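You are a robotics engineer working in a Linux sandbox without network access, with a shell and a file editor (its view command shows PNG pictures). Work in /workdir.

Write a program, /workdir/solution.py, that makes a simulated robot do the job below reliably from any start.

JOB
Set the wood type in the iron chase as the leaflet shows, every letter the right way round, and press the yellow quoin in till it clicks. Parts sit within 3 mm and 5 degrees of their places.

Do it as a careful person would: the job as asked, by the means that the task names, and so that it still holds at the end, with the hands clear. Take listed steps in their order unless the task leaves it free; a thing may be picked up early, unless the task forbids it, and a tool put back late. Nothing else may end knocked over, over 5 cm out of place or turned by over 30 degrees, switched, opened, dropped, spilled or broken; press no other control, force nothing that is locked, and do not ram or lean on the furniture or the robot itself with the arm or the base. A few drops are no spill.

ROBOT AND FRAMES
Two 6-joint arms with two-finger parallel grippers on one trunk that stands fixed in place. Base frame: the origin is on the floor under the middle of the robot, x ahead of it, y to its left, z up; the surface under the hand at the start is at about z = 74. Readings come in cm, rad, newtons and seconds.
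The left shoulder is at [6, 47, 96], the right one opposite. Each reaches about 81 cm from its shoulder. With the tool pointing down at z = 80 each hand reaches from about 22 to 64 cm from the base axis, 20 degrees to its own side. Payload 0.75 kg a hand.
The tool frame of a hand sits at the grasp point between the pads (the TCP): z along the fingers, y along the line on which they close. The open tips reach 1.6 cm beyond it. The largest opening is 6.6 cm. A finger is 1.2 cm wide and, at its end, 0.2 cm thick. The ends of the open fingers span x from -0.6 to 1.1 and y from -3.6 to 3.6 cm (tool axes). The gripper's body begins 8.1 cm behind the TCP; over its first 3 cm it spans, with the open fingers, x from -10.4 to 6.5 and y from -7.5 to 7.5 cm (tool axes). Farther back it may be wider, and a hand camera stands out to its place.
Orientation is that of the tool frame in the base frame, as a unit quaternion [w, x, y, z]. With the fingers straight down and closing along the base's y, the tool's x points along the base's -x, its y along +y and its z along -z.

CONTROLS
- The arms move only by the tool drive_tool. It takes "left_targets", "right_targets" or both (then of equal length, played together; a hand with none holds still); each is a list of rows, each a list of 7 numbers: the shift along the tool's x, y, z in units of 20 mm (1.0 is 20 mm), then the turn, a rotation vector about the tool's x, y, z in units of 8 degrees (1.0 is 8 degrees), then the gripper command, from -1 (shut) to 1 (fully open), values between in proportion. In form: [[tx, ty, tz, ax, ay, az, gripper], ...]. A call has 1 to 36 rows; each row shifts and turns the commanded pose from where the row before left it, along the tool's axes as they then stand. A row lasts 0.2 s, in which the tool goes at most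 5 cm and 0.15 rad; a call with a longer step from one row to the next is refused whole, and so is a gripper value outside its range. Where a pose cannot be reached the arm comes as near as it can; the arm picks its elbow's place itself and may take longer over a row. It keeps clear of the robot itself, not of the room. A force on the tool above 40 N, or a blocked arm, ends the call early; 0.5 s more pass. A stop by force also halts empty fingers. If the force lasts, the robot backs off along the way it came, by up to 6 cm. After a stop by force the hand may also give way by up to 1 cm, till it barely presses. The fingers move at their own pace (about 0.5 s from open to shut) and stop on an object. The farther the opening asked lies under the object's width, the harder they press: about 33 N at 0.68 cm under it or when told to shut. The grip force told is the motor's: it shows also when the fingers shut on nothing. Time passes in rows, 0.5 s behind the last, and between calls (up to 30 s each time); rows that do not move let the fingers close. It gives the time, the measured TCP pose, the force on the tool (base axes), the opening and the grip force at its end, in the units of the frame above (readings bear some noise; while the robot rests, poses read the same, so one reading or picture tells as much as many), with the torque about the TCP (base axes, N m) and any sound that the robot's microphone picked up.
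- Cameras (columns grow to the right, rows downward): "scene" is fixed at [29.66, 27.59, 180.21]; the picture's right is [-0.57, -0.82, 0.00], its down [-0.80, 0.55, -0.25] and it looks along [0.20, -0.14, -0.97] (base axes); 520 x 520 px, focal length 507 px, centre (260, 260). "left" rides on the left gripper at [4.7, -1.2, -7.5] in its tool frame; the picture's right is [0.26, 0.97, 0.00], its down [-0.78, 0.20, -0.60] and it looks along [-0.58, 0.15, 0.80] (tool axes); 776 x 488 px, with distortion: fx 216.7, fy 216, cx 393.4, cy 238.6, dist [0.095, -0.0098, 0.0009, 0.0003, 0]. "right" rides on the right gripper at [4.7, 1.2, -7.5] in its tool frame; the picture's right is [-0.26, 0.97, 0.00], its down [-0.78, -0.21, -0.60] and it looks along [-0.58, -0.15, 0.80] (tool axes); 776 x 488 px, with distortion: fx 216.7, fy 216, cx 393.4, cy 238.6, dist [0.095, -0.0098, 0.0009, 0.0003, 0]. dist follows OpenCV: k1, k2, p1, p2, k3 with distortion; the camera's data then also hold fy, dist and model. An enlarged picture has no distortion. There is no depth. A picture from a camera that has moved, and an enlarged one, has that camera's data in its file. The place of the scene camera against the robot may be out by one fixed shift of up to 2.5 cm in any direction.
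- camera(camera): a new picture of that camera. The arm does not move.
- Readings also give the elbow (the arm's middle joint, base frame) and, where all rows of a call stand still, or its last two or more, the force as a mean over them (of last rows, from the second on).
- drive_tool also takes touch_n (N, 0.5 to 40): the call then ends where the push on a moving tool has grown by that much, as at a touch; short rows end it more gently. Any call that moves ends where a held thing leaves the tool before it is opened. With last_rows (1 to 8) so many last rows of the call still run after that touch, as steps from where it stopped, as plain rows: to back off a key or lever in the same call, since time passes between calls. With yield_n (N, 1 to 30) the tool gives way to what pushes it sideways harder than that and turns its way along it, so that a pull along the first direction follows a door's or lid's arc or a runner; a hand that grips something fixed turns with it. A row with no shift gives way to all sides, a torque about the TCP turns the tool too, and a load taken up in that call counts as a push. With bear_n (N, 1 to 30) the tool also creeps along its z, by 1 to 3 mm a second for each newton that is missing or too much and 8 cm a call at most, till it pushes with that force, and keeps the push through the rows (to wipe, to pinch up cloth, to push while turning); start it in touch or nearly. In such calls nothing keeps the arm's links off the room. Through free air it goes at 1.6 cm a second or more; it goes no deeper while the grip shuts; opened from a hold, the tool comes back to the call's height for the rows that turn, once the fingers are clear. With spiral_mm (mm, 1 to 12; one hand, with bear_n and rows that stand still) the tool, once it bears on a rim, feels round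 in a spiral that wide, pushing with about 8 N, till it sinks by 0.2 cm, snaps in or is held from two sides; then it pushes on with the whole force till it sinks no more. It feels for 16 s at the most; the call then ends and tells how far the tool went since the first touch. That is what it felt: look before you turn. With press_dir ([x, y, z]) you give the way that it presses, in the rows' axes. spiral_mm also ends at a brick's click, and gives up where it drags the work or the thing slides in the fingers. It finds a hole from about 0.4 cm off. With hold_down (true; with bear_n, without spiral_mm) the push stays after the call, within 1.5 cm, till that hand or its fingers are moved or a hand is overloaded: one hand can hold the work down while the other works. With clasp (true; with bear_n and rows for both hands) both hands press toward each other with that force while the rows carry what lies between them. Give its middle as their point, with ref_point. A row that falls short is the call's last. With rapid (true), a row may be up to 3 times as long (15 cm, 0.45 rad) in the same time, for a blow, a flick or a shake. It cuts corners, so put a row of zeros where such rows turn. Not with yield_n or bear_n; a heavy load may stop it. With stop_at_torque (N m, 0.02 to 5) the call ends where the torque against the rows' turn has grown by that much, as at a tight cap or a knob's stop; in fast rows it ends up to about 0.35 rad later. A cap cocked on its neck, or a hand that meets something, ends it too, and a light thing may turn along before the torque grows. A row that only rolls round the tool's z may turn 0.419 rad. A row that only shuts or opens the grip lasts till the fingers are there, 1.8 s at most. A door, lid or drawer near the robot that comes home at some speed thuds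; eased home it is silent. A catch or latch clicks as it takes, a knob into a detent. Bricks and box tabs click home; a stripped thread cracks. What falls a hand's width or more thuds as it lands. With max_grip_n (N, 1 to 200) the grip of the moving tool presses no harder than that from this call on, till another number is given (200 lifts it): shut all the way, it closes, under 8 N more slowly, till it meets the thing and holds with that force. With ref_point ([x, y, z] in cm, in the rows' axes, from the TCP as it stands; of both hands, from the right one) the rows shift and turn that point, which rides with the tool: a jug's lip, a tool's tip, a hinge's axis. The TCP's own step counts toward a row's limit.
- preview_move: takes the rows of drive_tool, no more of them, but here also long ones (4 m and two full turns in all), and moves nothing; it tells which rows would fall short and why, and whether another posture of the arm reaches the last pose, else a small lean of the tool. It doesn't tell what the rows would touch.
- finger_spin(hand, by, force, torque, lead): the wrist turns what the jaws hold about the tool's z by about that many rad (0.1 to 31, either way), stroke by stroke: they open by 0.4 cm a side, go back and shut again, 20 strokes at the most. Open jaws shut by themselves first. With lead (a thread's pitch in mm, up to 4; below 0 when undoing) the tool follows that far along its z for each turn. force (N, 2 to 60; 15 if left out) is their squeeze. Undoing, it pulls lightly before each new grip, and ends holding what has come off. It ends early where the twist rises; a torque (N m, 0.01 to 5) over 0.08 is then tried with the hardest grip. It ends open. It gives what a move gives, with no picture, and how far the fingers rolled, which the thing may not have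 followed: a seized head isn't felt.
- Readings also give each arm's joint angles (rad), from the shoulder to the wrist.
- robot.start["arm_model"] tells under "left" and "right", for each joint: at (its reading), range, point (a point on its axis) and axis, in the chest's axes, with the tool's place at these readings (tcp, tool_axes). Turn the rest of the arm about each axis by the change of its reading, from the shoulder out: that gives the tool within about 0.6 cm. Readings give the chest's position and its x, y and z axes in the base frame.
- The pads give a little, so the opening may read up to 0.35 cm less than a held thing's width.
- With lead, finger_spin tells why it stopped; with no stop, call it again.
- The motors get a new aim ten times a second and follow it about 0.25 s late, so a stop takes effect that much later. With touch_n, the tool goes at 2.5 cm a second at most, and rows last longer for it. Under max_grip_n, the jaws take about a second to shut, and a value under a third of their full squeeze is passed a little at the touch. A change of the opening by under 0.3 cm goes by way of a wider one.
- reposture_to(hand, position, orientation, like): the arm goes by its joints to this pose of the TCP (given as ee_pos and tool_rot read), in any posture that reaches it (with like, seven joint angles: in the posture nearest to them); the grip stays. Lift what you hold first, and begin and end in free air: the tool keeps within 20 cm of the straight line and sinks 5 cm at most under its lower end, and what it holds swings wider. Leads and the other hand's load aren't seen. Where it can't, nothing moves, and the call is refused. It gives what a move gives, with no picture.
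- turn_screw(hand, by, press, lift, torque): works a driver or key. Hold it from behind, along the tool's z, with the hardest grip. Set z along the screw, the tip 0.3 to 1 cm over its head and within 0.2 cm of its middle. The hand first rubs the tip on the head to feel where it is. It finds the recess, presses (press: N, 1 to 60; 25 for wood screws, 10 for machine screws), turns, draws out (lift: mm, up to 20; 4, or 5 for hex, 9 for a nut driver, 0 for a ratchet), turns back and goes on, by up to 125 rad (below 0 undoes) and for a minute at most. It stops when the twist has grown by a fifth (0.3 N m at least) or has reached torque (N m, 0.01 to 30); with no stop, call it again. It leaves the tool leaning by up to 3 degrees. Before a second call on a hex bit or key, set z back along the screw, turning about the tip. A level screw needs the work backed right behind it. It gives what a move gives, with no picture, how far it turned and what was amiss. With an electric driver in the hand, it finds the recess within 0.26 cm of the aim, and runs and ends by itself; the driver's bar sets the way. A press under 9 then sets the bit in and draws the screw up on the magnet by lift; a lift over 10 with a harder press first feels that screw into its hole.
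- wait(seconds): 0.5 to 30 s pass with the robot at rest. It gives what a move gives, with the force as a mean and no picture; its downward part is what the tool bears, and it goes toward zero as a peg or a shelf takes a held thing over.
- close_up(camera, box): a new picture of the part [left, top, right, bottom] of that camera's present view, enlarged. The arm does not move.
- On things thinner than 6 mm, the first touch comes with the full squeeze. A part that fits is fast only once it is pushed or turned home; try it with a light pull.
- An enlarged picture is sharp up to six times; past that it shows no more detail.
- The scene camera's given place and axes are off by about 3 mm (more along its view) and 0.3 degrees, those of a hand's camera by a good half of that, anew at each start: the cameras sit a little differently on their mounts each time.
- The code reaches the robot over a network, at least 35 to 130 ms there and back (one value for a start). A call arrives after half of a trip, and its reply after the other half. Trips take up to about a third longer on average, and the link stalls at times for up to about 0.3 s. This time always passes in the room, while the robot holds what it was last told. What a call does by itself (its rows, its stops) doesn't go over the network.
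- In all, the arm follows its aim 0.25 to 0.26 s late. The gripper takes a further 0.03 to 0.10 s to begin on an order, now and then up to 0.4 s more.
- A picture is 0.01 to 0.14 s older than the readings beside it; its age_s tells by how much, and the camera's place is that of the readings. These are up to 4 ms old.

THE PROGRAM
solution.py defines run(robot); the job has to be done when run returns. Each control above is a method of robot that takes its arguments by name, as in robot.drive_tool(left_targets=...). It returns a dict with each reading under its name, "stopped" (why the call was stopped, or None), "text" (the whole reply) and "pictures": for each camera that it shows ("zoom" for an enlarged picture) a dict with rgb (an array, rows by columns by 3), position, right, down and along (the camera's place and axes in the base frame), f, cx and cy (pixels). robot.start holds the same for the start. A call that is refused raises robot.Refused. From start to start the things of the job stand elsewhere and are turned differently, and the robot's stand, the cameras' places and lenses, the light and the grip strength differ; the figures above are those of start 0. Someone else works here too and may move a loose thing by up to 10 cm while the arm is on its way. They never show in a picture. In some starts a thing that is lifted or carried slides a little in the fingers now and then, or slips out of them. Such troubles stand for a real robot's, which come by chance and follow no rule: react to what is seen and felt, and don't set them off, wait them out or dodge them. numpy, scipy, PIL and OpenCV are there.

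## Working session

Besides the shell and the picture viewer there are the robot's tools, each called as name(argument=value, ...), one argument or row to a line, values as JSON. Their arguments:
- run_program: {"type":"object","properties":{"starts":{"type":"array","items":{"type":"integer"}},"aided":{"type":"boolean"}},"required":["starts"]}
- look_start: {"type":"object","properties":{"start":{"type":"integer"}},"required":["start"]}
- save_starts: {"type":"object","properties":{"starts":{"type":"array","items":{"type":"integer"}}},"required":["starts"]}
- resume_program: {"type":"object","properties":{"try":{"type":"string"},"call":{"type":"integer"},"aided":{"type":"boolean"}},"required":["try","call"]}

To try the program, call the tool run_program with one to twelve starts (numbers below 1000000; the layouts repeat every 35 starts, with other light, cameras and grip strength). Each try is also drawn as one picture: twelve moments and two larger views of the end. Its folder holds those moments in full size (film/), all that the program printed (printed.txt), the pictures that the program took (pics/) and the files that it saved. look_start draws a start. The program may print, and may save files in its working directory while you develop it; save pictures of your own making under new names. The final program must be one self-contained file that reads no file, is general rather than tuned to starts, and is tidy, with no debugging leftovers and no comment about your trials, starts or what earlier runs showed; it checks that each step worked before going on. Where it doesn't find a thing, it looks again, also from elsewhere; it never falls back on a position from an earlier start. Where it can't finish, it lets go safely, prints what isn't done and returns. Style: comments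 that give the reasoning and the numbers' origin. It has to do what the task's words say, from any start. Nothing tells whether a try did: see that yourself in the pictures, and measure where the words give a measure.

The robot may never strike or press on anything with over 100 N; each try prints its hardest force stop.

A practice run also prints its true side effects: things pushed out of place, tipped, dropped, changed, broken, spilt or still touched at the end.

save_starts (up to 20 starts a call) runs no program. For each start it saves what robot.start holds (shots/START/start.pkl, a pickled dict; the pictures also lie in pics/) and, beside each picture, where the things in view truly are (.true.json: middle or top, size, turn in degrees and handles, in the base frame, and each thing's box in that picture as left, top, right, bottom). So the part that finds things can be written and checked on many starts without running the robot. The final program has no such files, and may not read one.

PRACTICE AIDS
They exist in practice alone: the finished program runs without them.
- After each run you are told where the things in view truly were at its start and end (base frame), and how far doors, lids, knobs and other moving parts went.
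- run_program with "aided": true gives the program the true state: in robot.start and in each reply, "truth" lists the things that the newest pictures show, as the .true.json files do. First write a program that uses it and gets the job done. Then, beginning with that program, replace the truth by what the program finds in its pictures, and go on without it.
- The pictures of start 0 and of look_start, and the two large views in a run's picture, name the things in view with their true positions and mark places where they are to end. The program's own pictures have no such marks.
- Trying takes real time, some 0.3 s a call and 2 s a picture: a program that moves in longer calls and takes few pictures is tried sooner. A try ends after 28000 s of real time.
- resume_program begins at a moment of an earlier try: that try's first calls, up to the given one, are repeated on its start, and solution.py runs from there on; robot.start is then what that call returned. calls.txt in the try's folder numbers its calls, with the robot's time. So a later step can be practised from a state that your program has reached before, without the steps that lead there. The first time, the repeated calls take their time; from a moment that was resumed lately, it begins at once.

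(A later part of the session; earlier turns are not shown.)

run_program(
  starts=[26,55,36,37,43,50,52,58],
)

```text
start 26: the program ran to its end; ended at 389 s after 194 calls; force stops 0; side effects: none; picture: runs/026_start26/film.png
truly, at the start (base frame, cm): letter m block middle [48.4, -29.5, 76.1], turned -103.0 degrees; letter e block middle [40.0, -37.1, 75.2], turned -53.0 degrees; letter r block middle [55.9, 4.5, 75.6], turned 6.0 degrees; letter r block middle [34.9, -13.9, 76.1], turned -109.0 degrees; letter y block middle [45.8, 21.7, 76.1], turned 133.0 degrees; spacing strip middle [26.5, 22.0, 75.5], turned -90.0 degrees; star ornament middle [39.6, -29.1, 76.1], turned 88.0 degrees; letter a block middle [46.4, -39.7, 75.2], turned 112.0 degrees; letter n block middle [39.7, -23.7, 76.1], turned -59.0 degrees; letter d block middle [52.9, 32.3, 76.1], turned 94.0 degrees; star ornament middle [58.6, 16.1, 75.2], turned -111.0 degrees; spacing strip middle [26.5, -21.0, 75.5], turned -90.0 degrees; letter b block middle [47.2, 29.3, 76.1], turned -64.0 degrees; letter r block middle [55.6, -27.5, 75.7], turned -92.0 degrees; letter i block middle [52.4, 38.8, 75.2], turned 74.0 degrees; letter g block middle [31.1, 37.5, 75.2], turned -115.0 degrees
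truly, at the end (base frame, cm): letter m block middle [49.1, -5.5, 76.4], turned -90.0 degrees; letter e block middle [49.1, -1.9, 76.4], turned -90.0 degrees; letter r block middle [49.1, 0.9, 76.4], turned -90.0 degrees; letter r block middle [49.1, 3.9, 76.4], turned -90.0 degrees; letter y block middle [49.1, 7.1, 76.4], turned -90.0 degrees; spacing strip middle [26.5, 22.0, 75.5], turned -90.0 degrees; star ornament middle [39.6, -29.1, 76.1], turned 88.0 degrees; letter a block middle [46.4, -39.7, 75.2], turned 112.0 degrees; letter n block middle [39.7, -23.7, 76.1], turned -59.0 degrees; letter d block middle [52.9, 32.3, 76.1], turned 94.0 degrees; star ornament middle [58.6, 16.1, 75.2], turned -111.0 degrees; spacing strip middle [46.4, 0.6, 75.8], turned -90.0 degrees; letter b block middle [47.2, 29.3, 76.1], turned -64.0 degrees; letter r block middle [55.7, -27.5, 75.7], turned -91.0 degrees; letter i block middle [52.4, 38.8, 75.2], turned 74.0 degrees; letter g block middle [31.1, 37.5, 75.2], turned -115.0 degrees
Giving up: no grasp was found for strip
calls 194 cpu 30 chase [0.18 0.03 0.13] []
Not done: strip (step 2) isn't seen at its place; * (step 3) isn't seen at its place; A (step 3) isn't seen at its place; N (step 3) isn't seen at its place; D (step 3) isn't seen at its place; * (step 3) isn't seen at its place; strip (step 4) isn't seen at its place; B (step 5) isn't seen at its place; R (step 5) isn't seen at its place; I (step 5) isn't seen at its place; G (step 5) isn't seen at its place; H (step 5) isn't seen at its place; T (step 5) isn't seen at its place; quoin (step 6) isn't seen at its place; the quoin hasn't clicked

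start 55: the program ran to its end; ended at 1037 s after 545 calls; force stops 0; side effects: none; picture: runs/026_start55/film.png
truly, at the start (base frame, cm): letter m block middle [51.4, -14.5, 76.1], turned -6.0 degrees; letter e block middle [38.1, -17.3, 76.1], turned 25.0 degrees; letter r block middle [44.6, 28.9, 76.1], turned -69.0 degrees; letter r block middle [45.6, -26.0, 76.1], turned -130.0 degrees; letter y block middle [58.5, -6.8, 75.2], turned 2.0 degrees; spacing strip middle [26.5, 22.0, 75.5], turned -90.0 degrees; star ornament middle [50.6, -33.4, 75.6], turned 167.0 degrees; letter a block middle [35.0, -40.6, 75.2], turned -39.0 degrees; letter n block middle [45.0, -39.4, 75.2], turned 33.0 degrees; letter d block middle [54.2, 18.6, 76.1], turned 153.0 degrees; star ornament middle [42.1, 22.1, 76.1], turned 145.0 degrees; spacing strip middle [26.5, -21.0, 75.5], turned -90.0 degrees; letter b block middle [54.0, 25.7, 76.1], turned 92.0 degrees; letter r block middle [52.3, -26.3, 76.1], turned -40.0 degrees; letter i block middle [56.5, 9.1, 74.8], turned -16.0 degrees; letter g block middle [38.8, 33.5, 75.8], turned 156.0 degrees
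truly, at the end (base frame, cm): letter m block middle [49.1, -5.7, 76.4], turned -90.0 degrees; letter e block middle [49.1, -2.1, 76.4], turned -90.0 degrees; letter r block middle [38.9, -3.5, 76.4], turned -90.0 degrees; letter r block middle [49.1, 0.7, 76.4], turned -90.0 degrees; letter y block middle [49.1, 6.9, 76.4], turned -90.0 degrees; spacing strip middle [46.5, 0.4, 75.8], turned 90.0 degrees; star ornament middle [44.0, 6.9, 76.4], turned 0.0 degrees; letter a block middle [44.0, -2.7, 76.4], turned -90.0 degrees; letter n block middle [44.0, 0.7, 76.4], turned -90.0 degrees; letter d block middle [44.0, 3.7, 76.4], turned -90.0 degrees; star ornament middle [44.0, -6.2, 76.4], turned 0.0 degrees; spacing strip middle [41.4, 0.3, 75.8], turned -90.0 degrees; letter b block middle [38.9, -6.4, 76.4], turned -90.0 degrees; letter r block middle [49.1, 3.7, 76.4], turned -90.0 degrees; letter i block middle [38.9, -1.2, 76.4], turned -90.0 degrees; letter g block middle [38.9, 1.2, 76.4], turned -90.0 degrees
calls 545 cpu 73 chase [ 0.11 -0.12 -0.  ] ['heard: snap']
Done: the type is set and the quoin has clicked.

start 36: the program ran to its end; ended at 1108 s after 569 calls; force stops 0; side effects: none; picture: runs/026_start36/film.png
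truly, at the start (base frame, cm): letter m block middle [50.5, -33.8, 75.2], turned 23.0 degrees; letter e block middle [45.2, -18.3, 76.1], turned 3.0 degrees; letter r block middle [61.4, -1.2, 75.6], turned -80.0 degrees; letter r block middle [50.1, -20.1, 76.1], turned 63.0 degrees; letter y block middle [50.6, 44.8, 75.2], turned 73.0 degrees; spacing strip middle [30.5, 34.5, 75.5], turned -92.0 degrees; star ornament middle [58.7, -19.4, 76.1], turned -120.0 degrees; letter a block middle [58.7, -25.1, 76.1], turned -179.0 degrees; letter n block middle [40.8, -9.8, 76.1], turned 174.0 degrees; letter d block middle [43.4, 44.9, 75.2], turned 57.0 degrees; star ornament middle [58.2, 25.9, 76.1], turned 20.0 degrees; spacing strip middle [33.7, -19.8, 75.5], turned 94.0 degrees; letter b block middle [30.4, -8.0, 76.1], turned -28.0 degrees; letter r block middle [64.2, -17.4, 75.2], turned -178.0 degrees; letter i block middle [42.8, 21.8, 76.1], turned -102.0 degrees; letter g block middle [36.8, 32.4, 76.1], turned -82.0 degrees
truly, at the end (base frame, cm): letter m block middle [54.0, -0.6, 76.4], turned -90.0 degrees; letter e block middle [54.0, 2.9, 76.4], turned -90.0 degrees; letter r block middle [54.0, 5.8, 76.4], turned -90.0 degrees; letter r block middle [54.0, 8.8, 76.4], turned -90.0 degrees; letter y block middle [54.0, 11.9, 76.4], turned -90.0 degrees; spacing strip middle [46.4, 5.4, 75.8], turned -90.0 degrees; star ornament middle [48.9, 12.0, 76.4], turned -90.0 degrees; letter a block middle [48.9, 2.4, 76.4], turned -90.0 degrees; letter n block middle [48.9, 5.8, 76.4], turned -90.0 degrees; letter d block middle [48.9, 8.8, 76.4], turned -90.0 degrees; star ornament middle [48.9, -1.1, 76.4], turned -90.0 degrees; spacing strip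 middle [51.5, 5.4, 75.8], turned 90.0 degrees; letter b block middle [43.8, -1.4, 76.4], turned -90.0 degrees; letter r block middle [43.8, 1.6, 76.4], turned -90.0 degrees; letter i block middle [43.8, 3.9, 76.4], turned -90.0 degrees; letter g block middle [43.8, 6.2, 76.4], turned -90.0 degrees
calls 569 cpu 60 chase [ 0.05 -0.06  0.03] ['heard: snap']
Done: the type is set and the quoin has clicked.

start 37: the program ran to its end; ended at 1191 s after 575 calls; force stops 0; side effects: none; picture: runs/026_start37/film.png
truly, at the start (base frame, cm): letter m block middle [46.1, -18.5, 76.1], turned -1.0 degrees; letter e block middle [37.2, -25.2, 76.1], turned 125.0 degrees; letter r block middle [44.4, 19.5, 76.1], turned 29.0 degrees; letter r block middle [54.8, -15.3, 76.1], turned 88.0 degrees; letter y block middle [55.3, 30.8, 76.1], turned 11.0 degrees; spacing strip middle [31.5, 27.0, 75.5], turned -90.0 degrees; star ornament middle [39.1, -9.9, 76.1], turned 60.0 degrees; letter a block middle [60.9, -6.0, 75.7], turned 81.0 degrees; letter n block middle [50.7, -34.8, 75.2], turned 105.0 degrees; letter d block middle [63.9, 10.4, 75.2], turned -1.0 degrees; star ornament middle [63.1, 31.4, 75.2], turned 69.0 degrees; spacing strip middle [31.5, -16.0, 75.5], turned -90.0 degrees; letter b block middle [30.6, 44.3, 75.2], turned -92.0 degrees; letter r block middle [50.2, -28.6, 75.2], turned 63.0 degrees; letter i block middle [48.6, 44.9, 75.2], turned 138.0 degrees; letter g block middle [62.1, 22.0, 75.2], turned -2.0 degrees
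truly, at the end (base frame, cm): letter m block middle [54.0, -0.6, 76.4], turned -90.0 degrees; letter e block middle [54.0, 2.9, 76.4], turned -90.0 degrees; letter r block middle [54.0, 5.8, 76.4], turned -90.0 degrees; letter r block middle [54.0, 8.8, 76.4], turned -90.0 degrees; letter y block middle [54.0, 11.9, 76.4], turned -90.0 degrees; spacing strip middle [51.5, 5.4, 75.8], turned 90.0 degrees; star ornament middle [48.9, -1.1, 76.4], turned 0.0 degrees; letter a block middle [48.9, 2.4, 76.4], turned -90.0 degrees; letter n block middle [48.9, 5.8, 76.4], turned -90.0 degrees; letter d block middle [48.9, 8.8, 76.4], turned -90.0 degrees; star ornament middle [48.9, 11.9, 76.4], turned 0.0 degrees; spacing strip middle [46.4, 5.4, 75.8], turned -90.0 degrees; letter b block middle [43.8, -1.4, 76.4], turned -90.0 degrees; letter r block middle [43.8, 1.6, 76.4], turned -90.0 degrees; letter i block middle [43.8, 3.9, 76.4], turned 90.0 degrees; letter g block middle [43.8, 6.2, 76.4], turned -90.0 degrees
Setback: R isn't where it was
Setback: H can't be put down
calls 575 cpu 66 chase [ 0.1  -0.11  0.03] ['heard: snap']
Done: the type is set and the quoin has clicked.

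start 43: the program ran to its end; ended at 1043 s after 536 calls; force stops 0; side effects: none; picture: runs/026_start43/film.png
truly, at the start (base frame, cm): letter m block middle [61.6, -6.9, 75.6], turned -80.0 degrees; letter e block middle [33.9, -28.4, 75.2], turned 6.0 degrees; letter r block middle [64.5, 16.6, 75.2], turned 22.0 degrees; letter r block middle [51.6, -17.4, 76.1], turned 93.0 degrees; letter y block middle [60.3, 33.1, 75.8], turned 156.0 degrees; spacing strip middle [30.5, 34.1, 75.5], turned -101.0 degrees; star ornament middle [55.6, -33.1, 75.2], turned 159.0 degrees; letter a block middle [54.4, -10.0, 76.1], turned -45.0 degrees; letter n block middle [49.8, -27.1, 75.9], turned 126.0 degrees; letter d block middle [49.4, 45.0, 75.2], turned -160.0 degrees; star ornament middle [30.6, 20.0, 76.1], turned 17.0 degrees; spacing strip middle [35.9, -16.1, 75.5], turned -5.0 degrees; letter b block middle [36.3, 29.6, 76.1], turned 110.0 degrees; letter r block middle [56.6, -21.8, 76.1], turned -8.0 degrees; letter i block middle [64.7, 7.4, 75.2], turned 88.0 degrees; letter g block middle [47.5, 23.1, 76.1], turned 141.0 degrees
truly, at the end (base frame, cm): letter m block middle [54.2, -0.7, 76.4], turned -90.0 degrees; letter e block middle [54.2, 2.8, 76.4], turned -90.0 degrees; letter r block middle [54.2, 5.7, 76.4], turned -90.0 degrees; letter r block middle [54.2, 8.7, 76.4], turned -90.0 degrees; letter y block middle [54.2, 11.9, 76.4], turned -90.0 degrees; spacing strip middle [46.6, 5.3, 75.8], turned -90.0 degrees; star ornament middle [49.1, 11.8, 76.4], turned -90.0 degrees; letter a block middle [49.1, 2.3, 76.4], turned -90.0 degrees; letter n block middle [49.1, 5.7, 76.4], turned -90.0 degrees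; letter d block middle [49.1, 8.7, 76.4], turned -90.0 degrees; star ornament middle [49.1, -1.2, 76.4], turned 90.0 degrees; spacing strip middle [51.7, 5.4, 75.8], turned -90.0 degrees; letter b block middle [44.0, -1.5, 76.4], turned -90.0 degrees; letter r block middle [44.0, 1.5, 76.4], turned -90.0 degrees; letter i block middle [44.0, 3.8, 76.4], turned -90.0 degrees; letter g block middle [44.0, 6.1, 76.4], turned -90.0 degrees
calls 536 cpu 64 chase [ 0.25 -0.17  0.08] ['heard: snap']
Done: the type is set and the quoin has clicked.

start 50: the program ran to its end; ended at 1148 s after 600 calls; force stops 0; side effects: none; picture: runs/026_start50/film.png
truly, at the start (base frame, cm): letter m block middle [54.3, -24.7, 76.1], turned -108.0 degrees; letter e block middle [44.1, -23.6, 76.1], turned 67.0 degrees; letter r block middle [61.4, 19.5, 75.6], turned -84.0 degrees; letter r block middle [40.4, -11.9, 76.1], turned 56.0 degrees; letter y block middle [61.2, 9.9, 75.7], turned 137.0 degrees; spacing strip middle [31.5, 27.0, 75.5], turned -90.0 degrees; star ornament middle [58.4, -13.6, 76.1], turned -102.0 degrees; letter a block middle [61.3, -20.8, 75.6], turned 163.0 degrees; letter n block middle [46.5, -28.7, 75.2], turned -78.0 degrees; letter d block middle [36.7, 28.4, 76.1], turned 94.0 degrees; star ornament middle [52.3, 19.6, 76.1], turned 138.0 degrees; spacing strip middle [34.3, -30.0, 75.2], turned -130.0 degrees; letter b block middle [54.9, 26.0, 76.1], turned 88.0 degrees; letter r block middle [62.3, -4.0, 75.2], turned 0.0 degrees; letter i block middle [53.3, 33.9, 76.1], turned -180.0 degrees; letter g block middle [32.2, 39.5, 75.6], turned 39.0 degrees
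truly, at the end (base frame, cm): letter m block middle [54.3, -0.8, 76.4], turned -90.0 degrees; letter e block middle [54.3, 2.8, 76.4], turned -90.0 degrees; letter r block middle [44.1, 1.3, 76.4], turned -90.0 degrees; letter r block middle [54.3, 8.6, 76.4], turned -90.0 degrees; letter y block middle [54.3, 11.8, 76.4], turned -90.0 degrees; spacing strip middle [51.8, 5.2, 75.8], turned -90.0 degrees; star ornament middle [49.2, 11.7, 76.4], turned -180.0 degrees; letter a block middle [49.2, 2.2, 76.4], turned -90.0 degrees; letter n block middle [49.2, 5.6, 76.4], turned -90.0 degrees; letter d block middle [49.2, 8.6, 76.4], turned -90.0 degrees; star ornament middle [49.2, -1.3, 76.4], turned 0.0 degrees; spacing strip middle [46.7, 5.2, 75.8], turned 90.0 degrees; letter b block middle [44.1, -1.6, 76.4], turned -90.0 degrees; letter r block middle [54.3, 5.6, 76.4], turned -90.0 degrees; letter i block middle [44.1, 3.6, 76.4], turned 90.0 degrees; letter g block middle [44.1, 6.0, 76.4], turned -90.0 degrees
Setback: the fingers didn't get down beside R
Setback: the fingers didn't get down beside R
calls 600 cpu 76 chase [ 0.35 -0.3   0.26] ['heard: snap']
Done: the type is set and the quoin has clicked.

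start 52: the program ran to its end; ended at 1298 s after 662 calls; force stops 0; side effects: none; picture: runs/026_start52/film.png
truly, at the start (base frame, cm): letter m block middle [51.9, -19.2, 76.1], turned -154.0 degrees; letter e block middle [62.1, 1.0, 75.2], turned 19.0 degrees; letter r block middle [55.5, 45.8, 75.2], turned 33.0 degrees; letter r block middle [52.7, -35.2, 75.2], turned -64.0 degrees; letter y block middle [34.8, 29.1, 76.1], turned -30.0 degrees; spacing strip middle [34.6, -6.3, 75.5], turned 90.0 degrees; star ornament middle [61.7, -4.8, 75.6], turned 28.0 degrees; letter a block middle [32.7, -32.1, 75.2], turned 164.0 degrees; letter n block middle [54.7, -24.9, 76.1], turned 103.0 degrees; letter d block middle [60.2, 19.1, 75.9], turned -45.0 degrees; star ornament middle [44.2, 29.4, 76.1], turned 128.0 degrees; spacing strip middle [38.4, -22.9, 75.5], turned -180.0 degrees; letter b block middle [38.2, 38.7, 75.7], turned 36.0 degrees; letter r block middle [65.5, -18.2, 75.2], turned 57.0 degrees; letter i block middle [61.4, 9.0, 75.2], turned -27.0 degrees; letter g block middle [47.1, 22.6, 76.1], turned 122.0 degrees
truly, at the end (base frame, cm): letter m block middle [54.2, -0.9, 76.4], turned -90.0 degrees; letter e block middle [54.2, 2.7, 76.4], turned -90.0 degrees; letter r block middle [44.0, 1.4, 76.4], turned -90.0 degrees; letter r block middle [54.2, 8.6, 76.4], turned -90.0 degrees; letter y block middle [54.3, 11.7, 76.4], turned -90.0 degrees; spacing strip middle [51.7, 5.2, 75.8], turned 90.0 degrees; star ornament middle [49.1, -1.3, 76.4], turned 0.0 degrees; letter a block middle [49.1, 2.2, 76.4], turned -90.0 degrees; letter n block middle [49.1, 5.6, 76.4], turned 90.0 degrees; letter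 d block middle [49.1, 8.6, 76.4], turned -90.0 degrees; star ornament middle [49.2, 11.7, 76.4], turned 90.0 degrees; spacing strip middle [46.6, 5.2, 75.8], turned -90.0 degrees; letter b block middle [44.0, -1.5, 76.4], turned -90.0 degrees; letter r block middle [54.2, 5.5, 76.4], turned -90.0 degrees; letter i block middle [44.0, 3.7, 76.4], turned -90.0 degrees; letter g block middle [44.0, 6.1, 76.4], turned -90.0 degrees
Setback: * can't be put down
calls 662 cpu 72 chase [ 0.27 -0.27 -0.36] ['heard: snap']
Done: the type is set and the quoin has clicked.

start 58: the program ran to its end; ended at 1861 s after 998 calls; force stops 0; side effects: none; picture: runs/026_start58/film.png
truly, at the start (base frame, cm): letter m block middle [52.1, -18.5, 76.1], turned 135.0 degrees; letter e block middle [61.2, -16.9, 75.6], turned 131.0 degrees; letter r block middle [63.8, -3.8, 75.2], turned 13.0 degrees; letter r block middle [38.0, -20.7, 76.1], turned 38.0 degrees; letter y block middle [53.7, 25.5, 76.1], turned 118.0 degrees; spacing strip middle [35.4, 21.5, 75.5], turned -22.0 degrees; star ornament middle [41.6, -39.3, 75.2], turned -171.0 degrees; letter a block middle [54.6, -30.0, 76.1], turned 111.0 degrees; letter n block middle [54.2, -36.4, 76.1], turned 90.0 degrees; letter d block middle [34.9, 35.2, 75.2], turned -152.0 degrees; star ornament middle [68.2, 20.4, 75.2], turned -15.0 degrees; spacing strip middle [31.5, -26.0, 75.5], turned -90.0 degrees; letter b block middle [36.6, 12.7, 76.1], turned 69.0 degrees; letter r block middle [35.8, -15.4, 76.1], turned -92.0 degrees; letter i block middle [47.4, 22.2, 76.1], turned -3.0 degrees; letter g block middle [60.2, 14.8, 75.8], turned 85.0 degrees
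truly, at the end (base frame, cm): letter m block middle [54.3, -10.3, 76.4], turned -90.0 degrees; letter e block middle [54.3, -6.7, 76.4], turned -90.0 degrees; letter r block middle [54.3, -3.9, 76.4], turned -90.0 degrees; letter r block middle [40.0, -29.0, 76.1], turned 37.0 degrees; letter y block middle [54.2, 2.3, 76.4], turned -90.0 degrees; spacing strip middle [35.4, 21.5, 75.5], turned -22.0 degrees; star ornament middle [41.6, -39.3, 75.2], turned -171.0 degrees; letter a block middle [54.6, -30.0, 76.1], turned 111.0 degrees; letter n block middle [49.1, -3.9, 76.4], turned -90.0 degrees; letter d block middle [49.0, -0.9, 76.4], turned -90.0 degrees; star ornament middle [49.1, 2.2, 76.4], turned -90.0 degrees; spacing strip middle [51.7, -4.3, 75.8], turned 90.0 degrees; letter b block middle [36.6, 12.7, 76.1], turned 69.0 degrees; letter r block middle [54.3, -0.9, 76.4], turned -90.0 degrees; letter i block middle [47.4, 22.2, 76.1], turned -3.0 degrees; letter g block middle [60.4, 14.8, 75.8], turned 88.0 degrees
Setback: something has been moved near R
Setback: something has been moved near R
Setback: D isn't where it was
Setback: the fingers closed on nothing at D
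Setback: D isn't where it was
Setback: the fingers closed on nothing at D
Setback: D isn't where it was
Setback: D isn't where it was
Setback: D isn't where it was
Setback: D isn't where it was
Setback: D isn't where it was
Setback: Y isn't where it was
Giving up: too many steps have failed
calls 998 cpu 180 chase [0.3  0.19 0.21] []
Not done: A (step 3) isn't seen at its place; * (step 3) isn't seen at its place; strip (step 4) isn't seen at its place; T (step 5) isn't seen at its place; H (step 5) isn't seen at its place; G (step 5) isn't seen at its place; I (step 5) isn't seen at its place; R (step 5) isn't seen at its place; B (step 5) isn't seen at its place; quoin (step 6) isn't seen at its place; the quoin hasn't clicked
```

```bash
cd /workdir; F() { grep -v "  seat\|  grip\|fingers \[\|  poses" $1 | sed 's/np.float64//; s/  */ /g' | cut -c1-${2:-150}; }; F runs/026_start26/log.txt | tail -32; echo; F runs/026_start58/log.txt 130 | grep -v "slide\| way\|lower\|grasp cost\|> put\|> recover\|> fetch" | awk '/look/{ $6=$7=""; sub(/ch \[[^]]*\] corr [^ ]* [^ ]*/,"")} {print}' | sed -n '22,150p'
```

```text
 276 grasp cost 1.0 r w 1.7 tip [ 0. 0. -0.13] lean 10
 278 lower r lean 10 elbow 2.29 [ 0.08 -0.14 -0.11]
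 281 look 35 r ok 0.95/128 0.00/0 ch [ 0.05 -0.09 0.08] corr 0.01 0.00 st(-16.35 -20.97 4.84 y0.3 t1.0~) 1.00
 281 > put strip #155
 281 way True 3 [1.49 0.41 2.05] [ 1.5 -0.19 1. ]
 285 look 36 r ok 0.92/97 0.93/362 ch [ 0.03 -0.05 0.02] corr 0.00 0.01 st(1.17 0.10 4.66 y-0.1 t5.8~) 0.96
 285 way True 3 [1.48 0.45 2.05] [ 1.48 -0.15 1. ]
 287 lower r lean 16 elbow 0.86 [ 0.01 0.01 -0.11]
 288 slide [ 0. -1. -0.] [ 1.44 -0.1 1.64] miss [-0.05 0.05 -0.41] [0.13 0.38 0.16]
 290 slide [ 0. -1. -0.] [ 1.07 -0.06 1.63] miss [-0.41 0.09 -0.42] [-0.19 0.7 0.38]
 292 slide [ 0. -0.7 -0. ] [ 1.21 -0.09 1.11] miss [-0.27 0.06 0.11] [0.65 0.32 0.14]
 296 look 37 r ok 0.89/93 0.96/371 ch [ 0.04 -0.03 0.04] corr 0.00 0.01 st(1.26 -0.14 0.88 y0.1 t0.0) 0.99
 296 > push ('st(1.26 -0.14 0.88 y0.1 t0.0)', (0.1011334643600287)) #166
 299 lower r lean 12 elbow 0.91 [0.13 0.12 0.14]
 301 slide [0. 0. 0.] [2.09 0.06 0.75] miss [-0.11 -0.09 -0.01] [-0.18 -0.02 0.3 ]
 302 slide [1.7 0. 0. ] [2.31 0.06 0.8 ] miss [ 0.11 -0.09 0.04] [-0.11 -0.23 -0.04]
 303 slide [0. 0. 0.] [1.83 0.04 0.57] miss [-0.01 -0.11 -0.19] [-0.06 -0.16 -0.06]
 306 look 38 r ok 0.87/92 0.95/375 ch [ 0.11 -0.02 0.14] corr 0.00 0.01 st(3.07 -0.12 0.87 y-0.2 t0.0) 0.99
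 306 > push ('st(3.07 -0.12 0.87 y-0.2 t0.0)', (-0.5526411172726691)) #175
 309 lower r lean 12 elbow 0.89 [ 0.06 -0.02 0.09]
 311 slide [0. 0. 0.] [2.51 0.36 1.04] miss [0.18 0.15 0.28] [ 0.37 -0.45 -0.48]
 312 slide [1.7 0. 0. ] [2.56 0.45 1.08] miss [0.22 0.24 0.31] [ 0.6 -0.73 -0.27]
 313 slide [0. 0. 0.] [2.01 0.16 0.58] miss [ 0.02 -0.05 -0.18] [ 0.07 -0.43 -0.11]
 315 look 39 r ok 0.93/75 0.94/379 ch [0.15 0.03 0.15] corr 0.00 0.01 st(3.36 -0.17 1.39 y-0.3 t4.9~) 0.81
 315 > fetch ('strip', True) #184
 315 grasp cost inf l w 1.7 tip [0. 0. 0.17] lean 46
 315 grasp cost inf l w 1.7 tip [0. 0. 0.17] lean 46
 316 grasp cost inf l w 1.7 tip [0. 0. 0.17] lean 46
 316 grasp cost inf l w 1.7 tip [0. 0. 0.17] lean 46
 316 !! Stuck no grasp was found for strip #184
 327 survey 18 missing ['strip'] st:100/100 qu:88/86 Y:96/84 N:91/89 A:92/91 B:91/91 T:84/85 M:76/83 G:88/85 R:94/73 H:86/86 *:94/96 I:97/95 *:94/97 R
 327 FINAL M(-0.10 -0.11 -0.3) E(-0.00 -0.12 -0.5) R(-0.00 -0.02 -0.4) R(0.00 -0.01 -0.7) Y(-0.18 -0.00 0.1) st- *- A- N- D- *- st- B- R- I- G- H- T- 

162 look 16 r NO   
166 look 17 r ok   
171 look 18 r ok   
176 look 19 r ok   
184 look 20 r ok   
195 look 21 l ok   
204 look 22 l ok   
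206 look 23 l ok   
209 look 24 l ok   
213 look 25 l ok   
218 look 26 l ok   
222 look 27 l ok   
232 look 28 r ok   
238 look 29 r NO   
240 look 30 r NO   
243 look 31 r ok   
246 look 32 r ok   
249 look 33 r ok   
258 look 34 l ok   
 259 > take Y(5.70 30.05 1.00 y-152.5 t0.0) #108
262 look 35 l ok    Y(5.74 29.99 1.00 y-152.1 t0.0) 0.85
268 look 36 l ok    Y(5.44 30.08 4.55 y-150.5 t1.6~) 0.95
276 look 37 l ok    Y(5.47 6.07 5.95 y-0.5 t1.0~) 0.93
285 look 38 l ok    Y(5.95 6.61 1.30 y0.2 t0.0) 0.91
 286 > take R(15.88 0.69 0.10 y103.4 t0.0) #126
298 look 39 r NO    R(15.74 0.67 0.10 y103.0 t0.0) 0.96
303 look 40 r NO    R(15.81 0.61 4.66 y103.0 t3.5~) 0.85
308 look 41 r ok    R(-0.97 -16.20 5.37 y30.0 t1.9~) 0.92
313 look 42 r ok    R(-1.09 -16.51 1.00 y29.7 t0.0) 0.93
 313 > take R(-12.21 -10.90 1.00 y-1.9 t0.0) #144
317 look 43 r ok    R(-12.21 -10.89 1.00 y-1.2 t0.0) 0.98
 317 !! Setback something has been moved near R #146
 328 survey 19 missing [] st:99/100 qu:86/90 M:93/95 R:85/83 A:82/82 H:91/92 R:85/83 E:89/90 *:92/94 N:85/87 st:100/99 B:81/78 I:8
 328 > take R(-12.21 -10.89 1.00 y-1.2 t0.0) #158
334 look 44 r ok    R(-12.20 -10.89 1.00 y-1.4 t0.0) 0.98
339 look 45 r ok    R(-12.34 -10.99 5.27 y-2.2 t2.1~) 0.92
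342 look 46 r ok    R(5.32 2.88 4.57 y0.0 t1.4~) 0.89
351 look 47 r ok    R(5.90 3.46 1.30 y-0.9 t0.0) 0.91
 351 > take R(-1.09 -16.51 1.00 y29.7 t0.0) #176
354 look 48 r ok    R(-1.05 -16.66 1.00 y30.2 t0.0) 1.00
359 look 49 r ok    R(-1.16 -16.86 5.24 y29.2 t3.6~) 0.97
362 look 50 r ok    R(5.35 -0.32 5.04 y0.6 t7.9~) 0.99
371 look 51 r ok    R(5.96 0.37 1.30 y-0.6 t0.0) 0.95
 371 > take E(13.19 -12.36 0.62 y-136.8 t15.8~) #193
374 look 52 r ok    E(13.27 -12.43 0.77 y-136.8 t16.4~) 0.94
380 look 53 r ok    E(13.17 -12.33 5.49 y-136.5 t16.0~) 0.94
384 look 54 r ok    E(5.16 -4.61 5.30 y-90.4 t1.4~) 0.95
390 look 55 r ok    E(4.93 -4.57 1.30 y-89.8 t0.0) 0.99
 390 > take E(4.93 -4.57 1.30 y-89.8 t0.0) #205
398 look 56 r ok    E(4.94 -4.58 1.30 y-89.6 t0.0) 0.97
403 look 57 r ok    E(4.82 -4.45 5.02 y-89.7 t0.7~) 0.94
414 look 58 r ok    E(5.65 -2.75 5.20 y0.4 t1.7~) 0.89
424 look 59 r ok    E(5.92 -2.38 1.30 y0.1 t0.0) 1.00
 425 > take M(4.16 -13.81 1.30 y-134.6 t180.0) #224
434 look 60 r ok    M(4.24 -14.09 1.30 y-134.0 t180.0) 0.97
440 look 61 r ok    M(4.08 -14.01 4.94 y-134.1 t179.6~) 0.87
450 look 62 r ok    M(6.55 -15.17 6.49 y34.3 t130.7~) 1.00
 455 REREAD M(6.49 -14.94 2.20 y29.4 t90.0~) 0.37362637362637363 -> M(6.03 -13.57 1.12 y33.3 t0.8~) 0.8238993710691824
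455 look 63 r ok    M(6.02 -13.52 1.00 y33.4 t0.0) 0.82
 455 > take M(6.02 -13.52 1.00 y33.4 t0.0) #239
458 look 64 r ok    M(5.99 -13.48 1.00 y33.3 t0.0) 0.96
463 look 65 r ok    M(5.92 -13.44 4.98 y33.0 t1.2~) 0.84
465 look 66 r ok    M(5.58 -6.57 5.18 y0.3 t1.3~) 0.85
475 look 67 r ok    M(6.00 -5.88 1.30 y0.0 t0.0) 0.88
 475 > take st(-16.56 -21.54 0.57 y0.1 t0.0) #256
478 look 68 r ok    st(-16.51 -21.52 0.57 y0.1 t0.0) 0.97
483 look 69 r ok    st(-16.44 -21.53 4.57 y0.4 t0.5~) 1.00
487 look 70 r ok    st(1.44 -0.83 4.64 y0.0 t6.0~) 1.00
498 look 71 r ok    st(2.11 0.10 0.88 y0.4 t0.0) 0.97
 498 > push ('st(2.11 0.10 0.88 y0.4 t0.0)', (0.7242985382695971)) #274
511 look 72 r ok    st(3.48 0.04 0.87 y0.5 t0.0) 0.96
 511 > take *(20.29 24.94 0.10 y75.4 t0.0) #284
520 look 73 l NO    *(20.17 24.88 0.10 y75.5 t0.0) 1.00
525 look 74 l NO    *(19.98 25.04 3.88 y75.6 t1.0~) 0.96
529 look 75 l ok    *(0.03 6.26 4.94 y0.1 t0.2~) 1.00
537 look 76 l ok    *(0.90 6.64 1.30 y0.1 t0.0) 0.95
 539 > take D(-6.49 37.34 0.40 y-90.2 t180.0) #302
543 look 77 l ok    D(-6.07 37.81 0.40 y-91.1 t180.0) 0.83
551 look 78 l ok    D(-6.44 37.91 4.71 y-90.4 t172.8~) 0.80
562 look 79 l ok    D(-3.89 -2.60 5.28 y179.2 t132.0~) 0.98
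 570 REREAD D(-3.89 -3.01 1.70 y-179.9 t90.0~) 0.2804878048780488 -> T(-3.60 -1.54 1.63 y-179.4 t91.2~) 0.9764705882352941
 570 FORGET D(-3.89 -3.01 1.70 y-179.9 t90.0~) 0.2804878048780488
570 look 80 l ok    D(-3.89 -3.01 1.70 y-179.9 t90.0~) 0.28 LOST
 581 survey 18 missing ['D'] st:99/73 qu:86/89 M:93/70 R:85/76 A:82/82 H:91/92 R:85/82 E:89/90 *:92/93 N:85/84 st:100/99 B:81/78 I
 581 > search #326
585 look 81 r ok   
588 look 82 r ok   
590 look 83 r ok   
593 look 84 r ok   
596 look 85 r NO   
598 look 86 r ok   
601 look 87 r ok   
603 look 88 r ok   
606 look 89 r ok   
612 look 90 l ok   
616 look 91 l ok   
618 look 92 l NO   
620 look 93 l ok   
623 look 94 l ok   
626 look 95 l ok   
 629 > take R(6.08 0.54 1.30 y-0.0 t0.1) #360
641 look 96 r ok    R(6.09 0.51 1.30 y0.1 t0.0) 0.96
647 look 97 r ok    R(5.76 0.49 4.22 y0.6 t5.2~) 0.96
655 look 98 r ok    R(3.36 -18.00 4.91 y-149.2 t1.4~) 0.99
662 look 99 r ok    R(3.63 -18.00 1.00 y-149.6 t0.0) 0.96
 662 > take st(3.52 0.13 0.87 y-0.6 t0.0) #378
665 look 100 r ok    st(3.09 0.15 0.99 y-1.8 t4.3~) 0.86
674 look 101 r ok    st(2.82 0.14 5.28 y5.4 t12.8~) 0.83
678 look 102 r ok    st(-8.11 -16.34 5.42 y89.7 t1.1~) 1.00
685 look 103 r ok    st(-8.40 -16.37 0.58 y90.6 t0.0) 1.00
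 685 > take M(6.04 -5.85 1.29 y0.3 t0.1) #396
692 look 104 r ok    M(6.01 -5.87 1.30 y1.0 t0.0) 0.89
697 look 105 r ok    M(6.15 -5.72 5.24 y0.2 t0.8~) 0.84
705 look 106 r ok    M(-17.55 -5.89 4.74 y-149.2 t9.2~) 0.94
709 look 107 r ok    M(-17.62 -5.98 1.00 y-149.8 t0.0) 0.96
 710 > take R(6.09 3.61 1.30 y0.0 t0.1) #411
715 look 108 r ok    R(6.10 3.58 1.30 y0.3 t0.0) 0.96
 715 !! Setback something has been moved near R #414
 724 survey 19 missing [] st:99/100 qu:86/87 M:93/79 R:85/77 A:82/82 H:91/92 R:85/85 E:89/85 *:92/92 N:85/83 st:100/99 B:81/80 I:8
 724 > take R(6.13 3.64 1.30 y0.2 t0.0) #425
729 look 109 l ok    R(6.09 3.55 1.30 y0.1 t0.0) 0.86
736 look 110 l ok    R(5.46 3.47 3.63 y-0.1 t1.8~) 0.83
739 look 111 l ok    R(2.50 17.99 5.70 y0.3 t1.2~) 0.86
745 look 112 l ok    R(2.17 18.00 1.00 y-0.7 t0.0) 0.91
 745 > take E(5.95 -1.43 1.30 y-1.6 t0.0) #441
755 look 113 r ok    E(5.96 -1.48 1.30 y-1.4 t0.0) 0.97
759 look 114 r ok    E(5.98 -1.82 4.83 y-1.8 t2.3~) 0.96
769 look 115 r ok    E(8.32 -21.00 6.08 y60.1 t2.6~) 0.98
775 look 116 r ok    E(7.82 -21.00 1.00 y60.4 t0.0) 1.00
```

```bash
cd /workdir; wc -l src/*.py; cat solution.py; ls runs | tail -20
```

```text
    79 src/a_geometry.py
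   268 src/b_things.py
   304 src/c_vision.py
   263 src/d_search.py
    51 src/e_kinematics.py
   289 src/f_arm.py
   312 src/g_scene.py
   299 src/h_planner.py
   459 src/i_job.py
  2324 total
import sys; sys.path.insert(0,'/workdir/dev')
import os; os.environ['OMP_NUM_THREADS']='1'
import importlib
def run(robot): importlib.import_module(open('/workdir/dev/which').read().strip()).run(robot)
020_start14
021_start14
022_start14
023_start14
024_start26
024_start33
025_start26
025_start35
025_start36
025_start39
025_start45
025_start55
026_start26
026_start36
026_start37
026_start43
026_start50
026_start52
026_start55
026_start58
```

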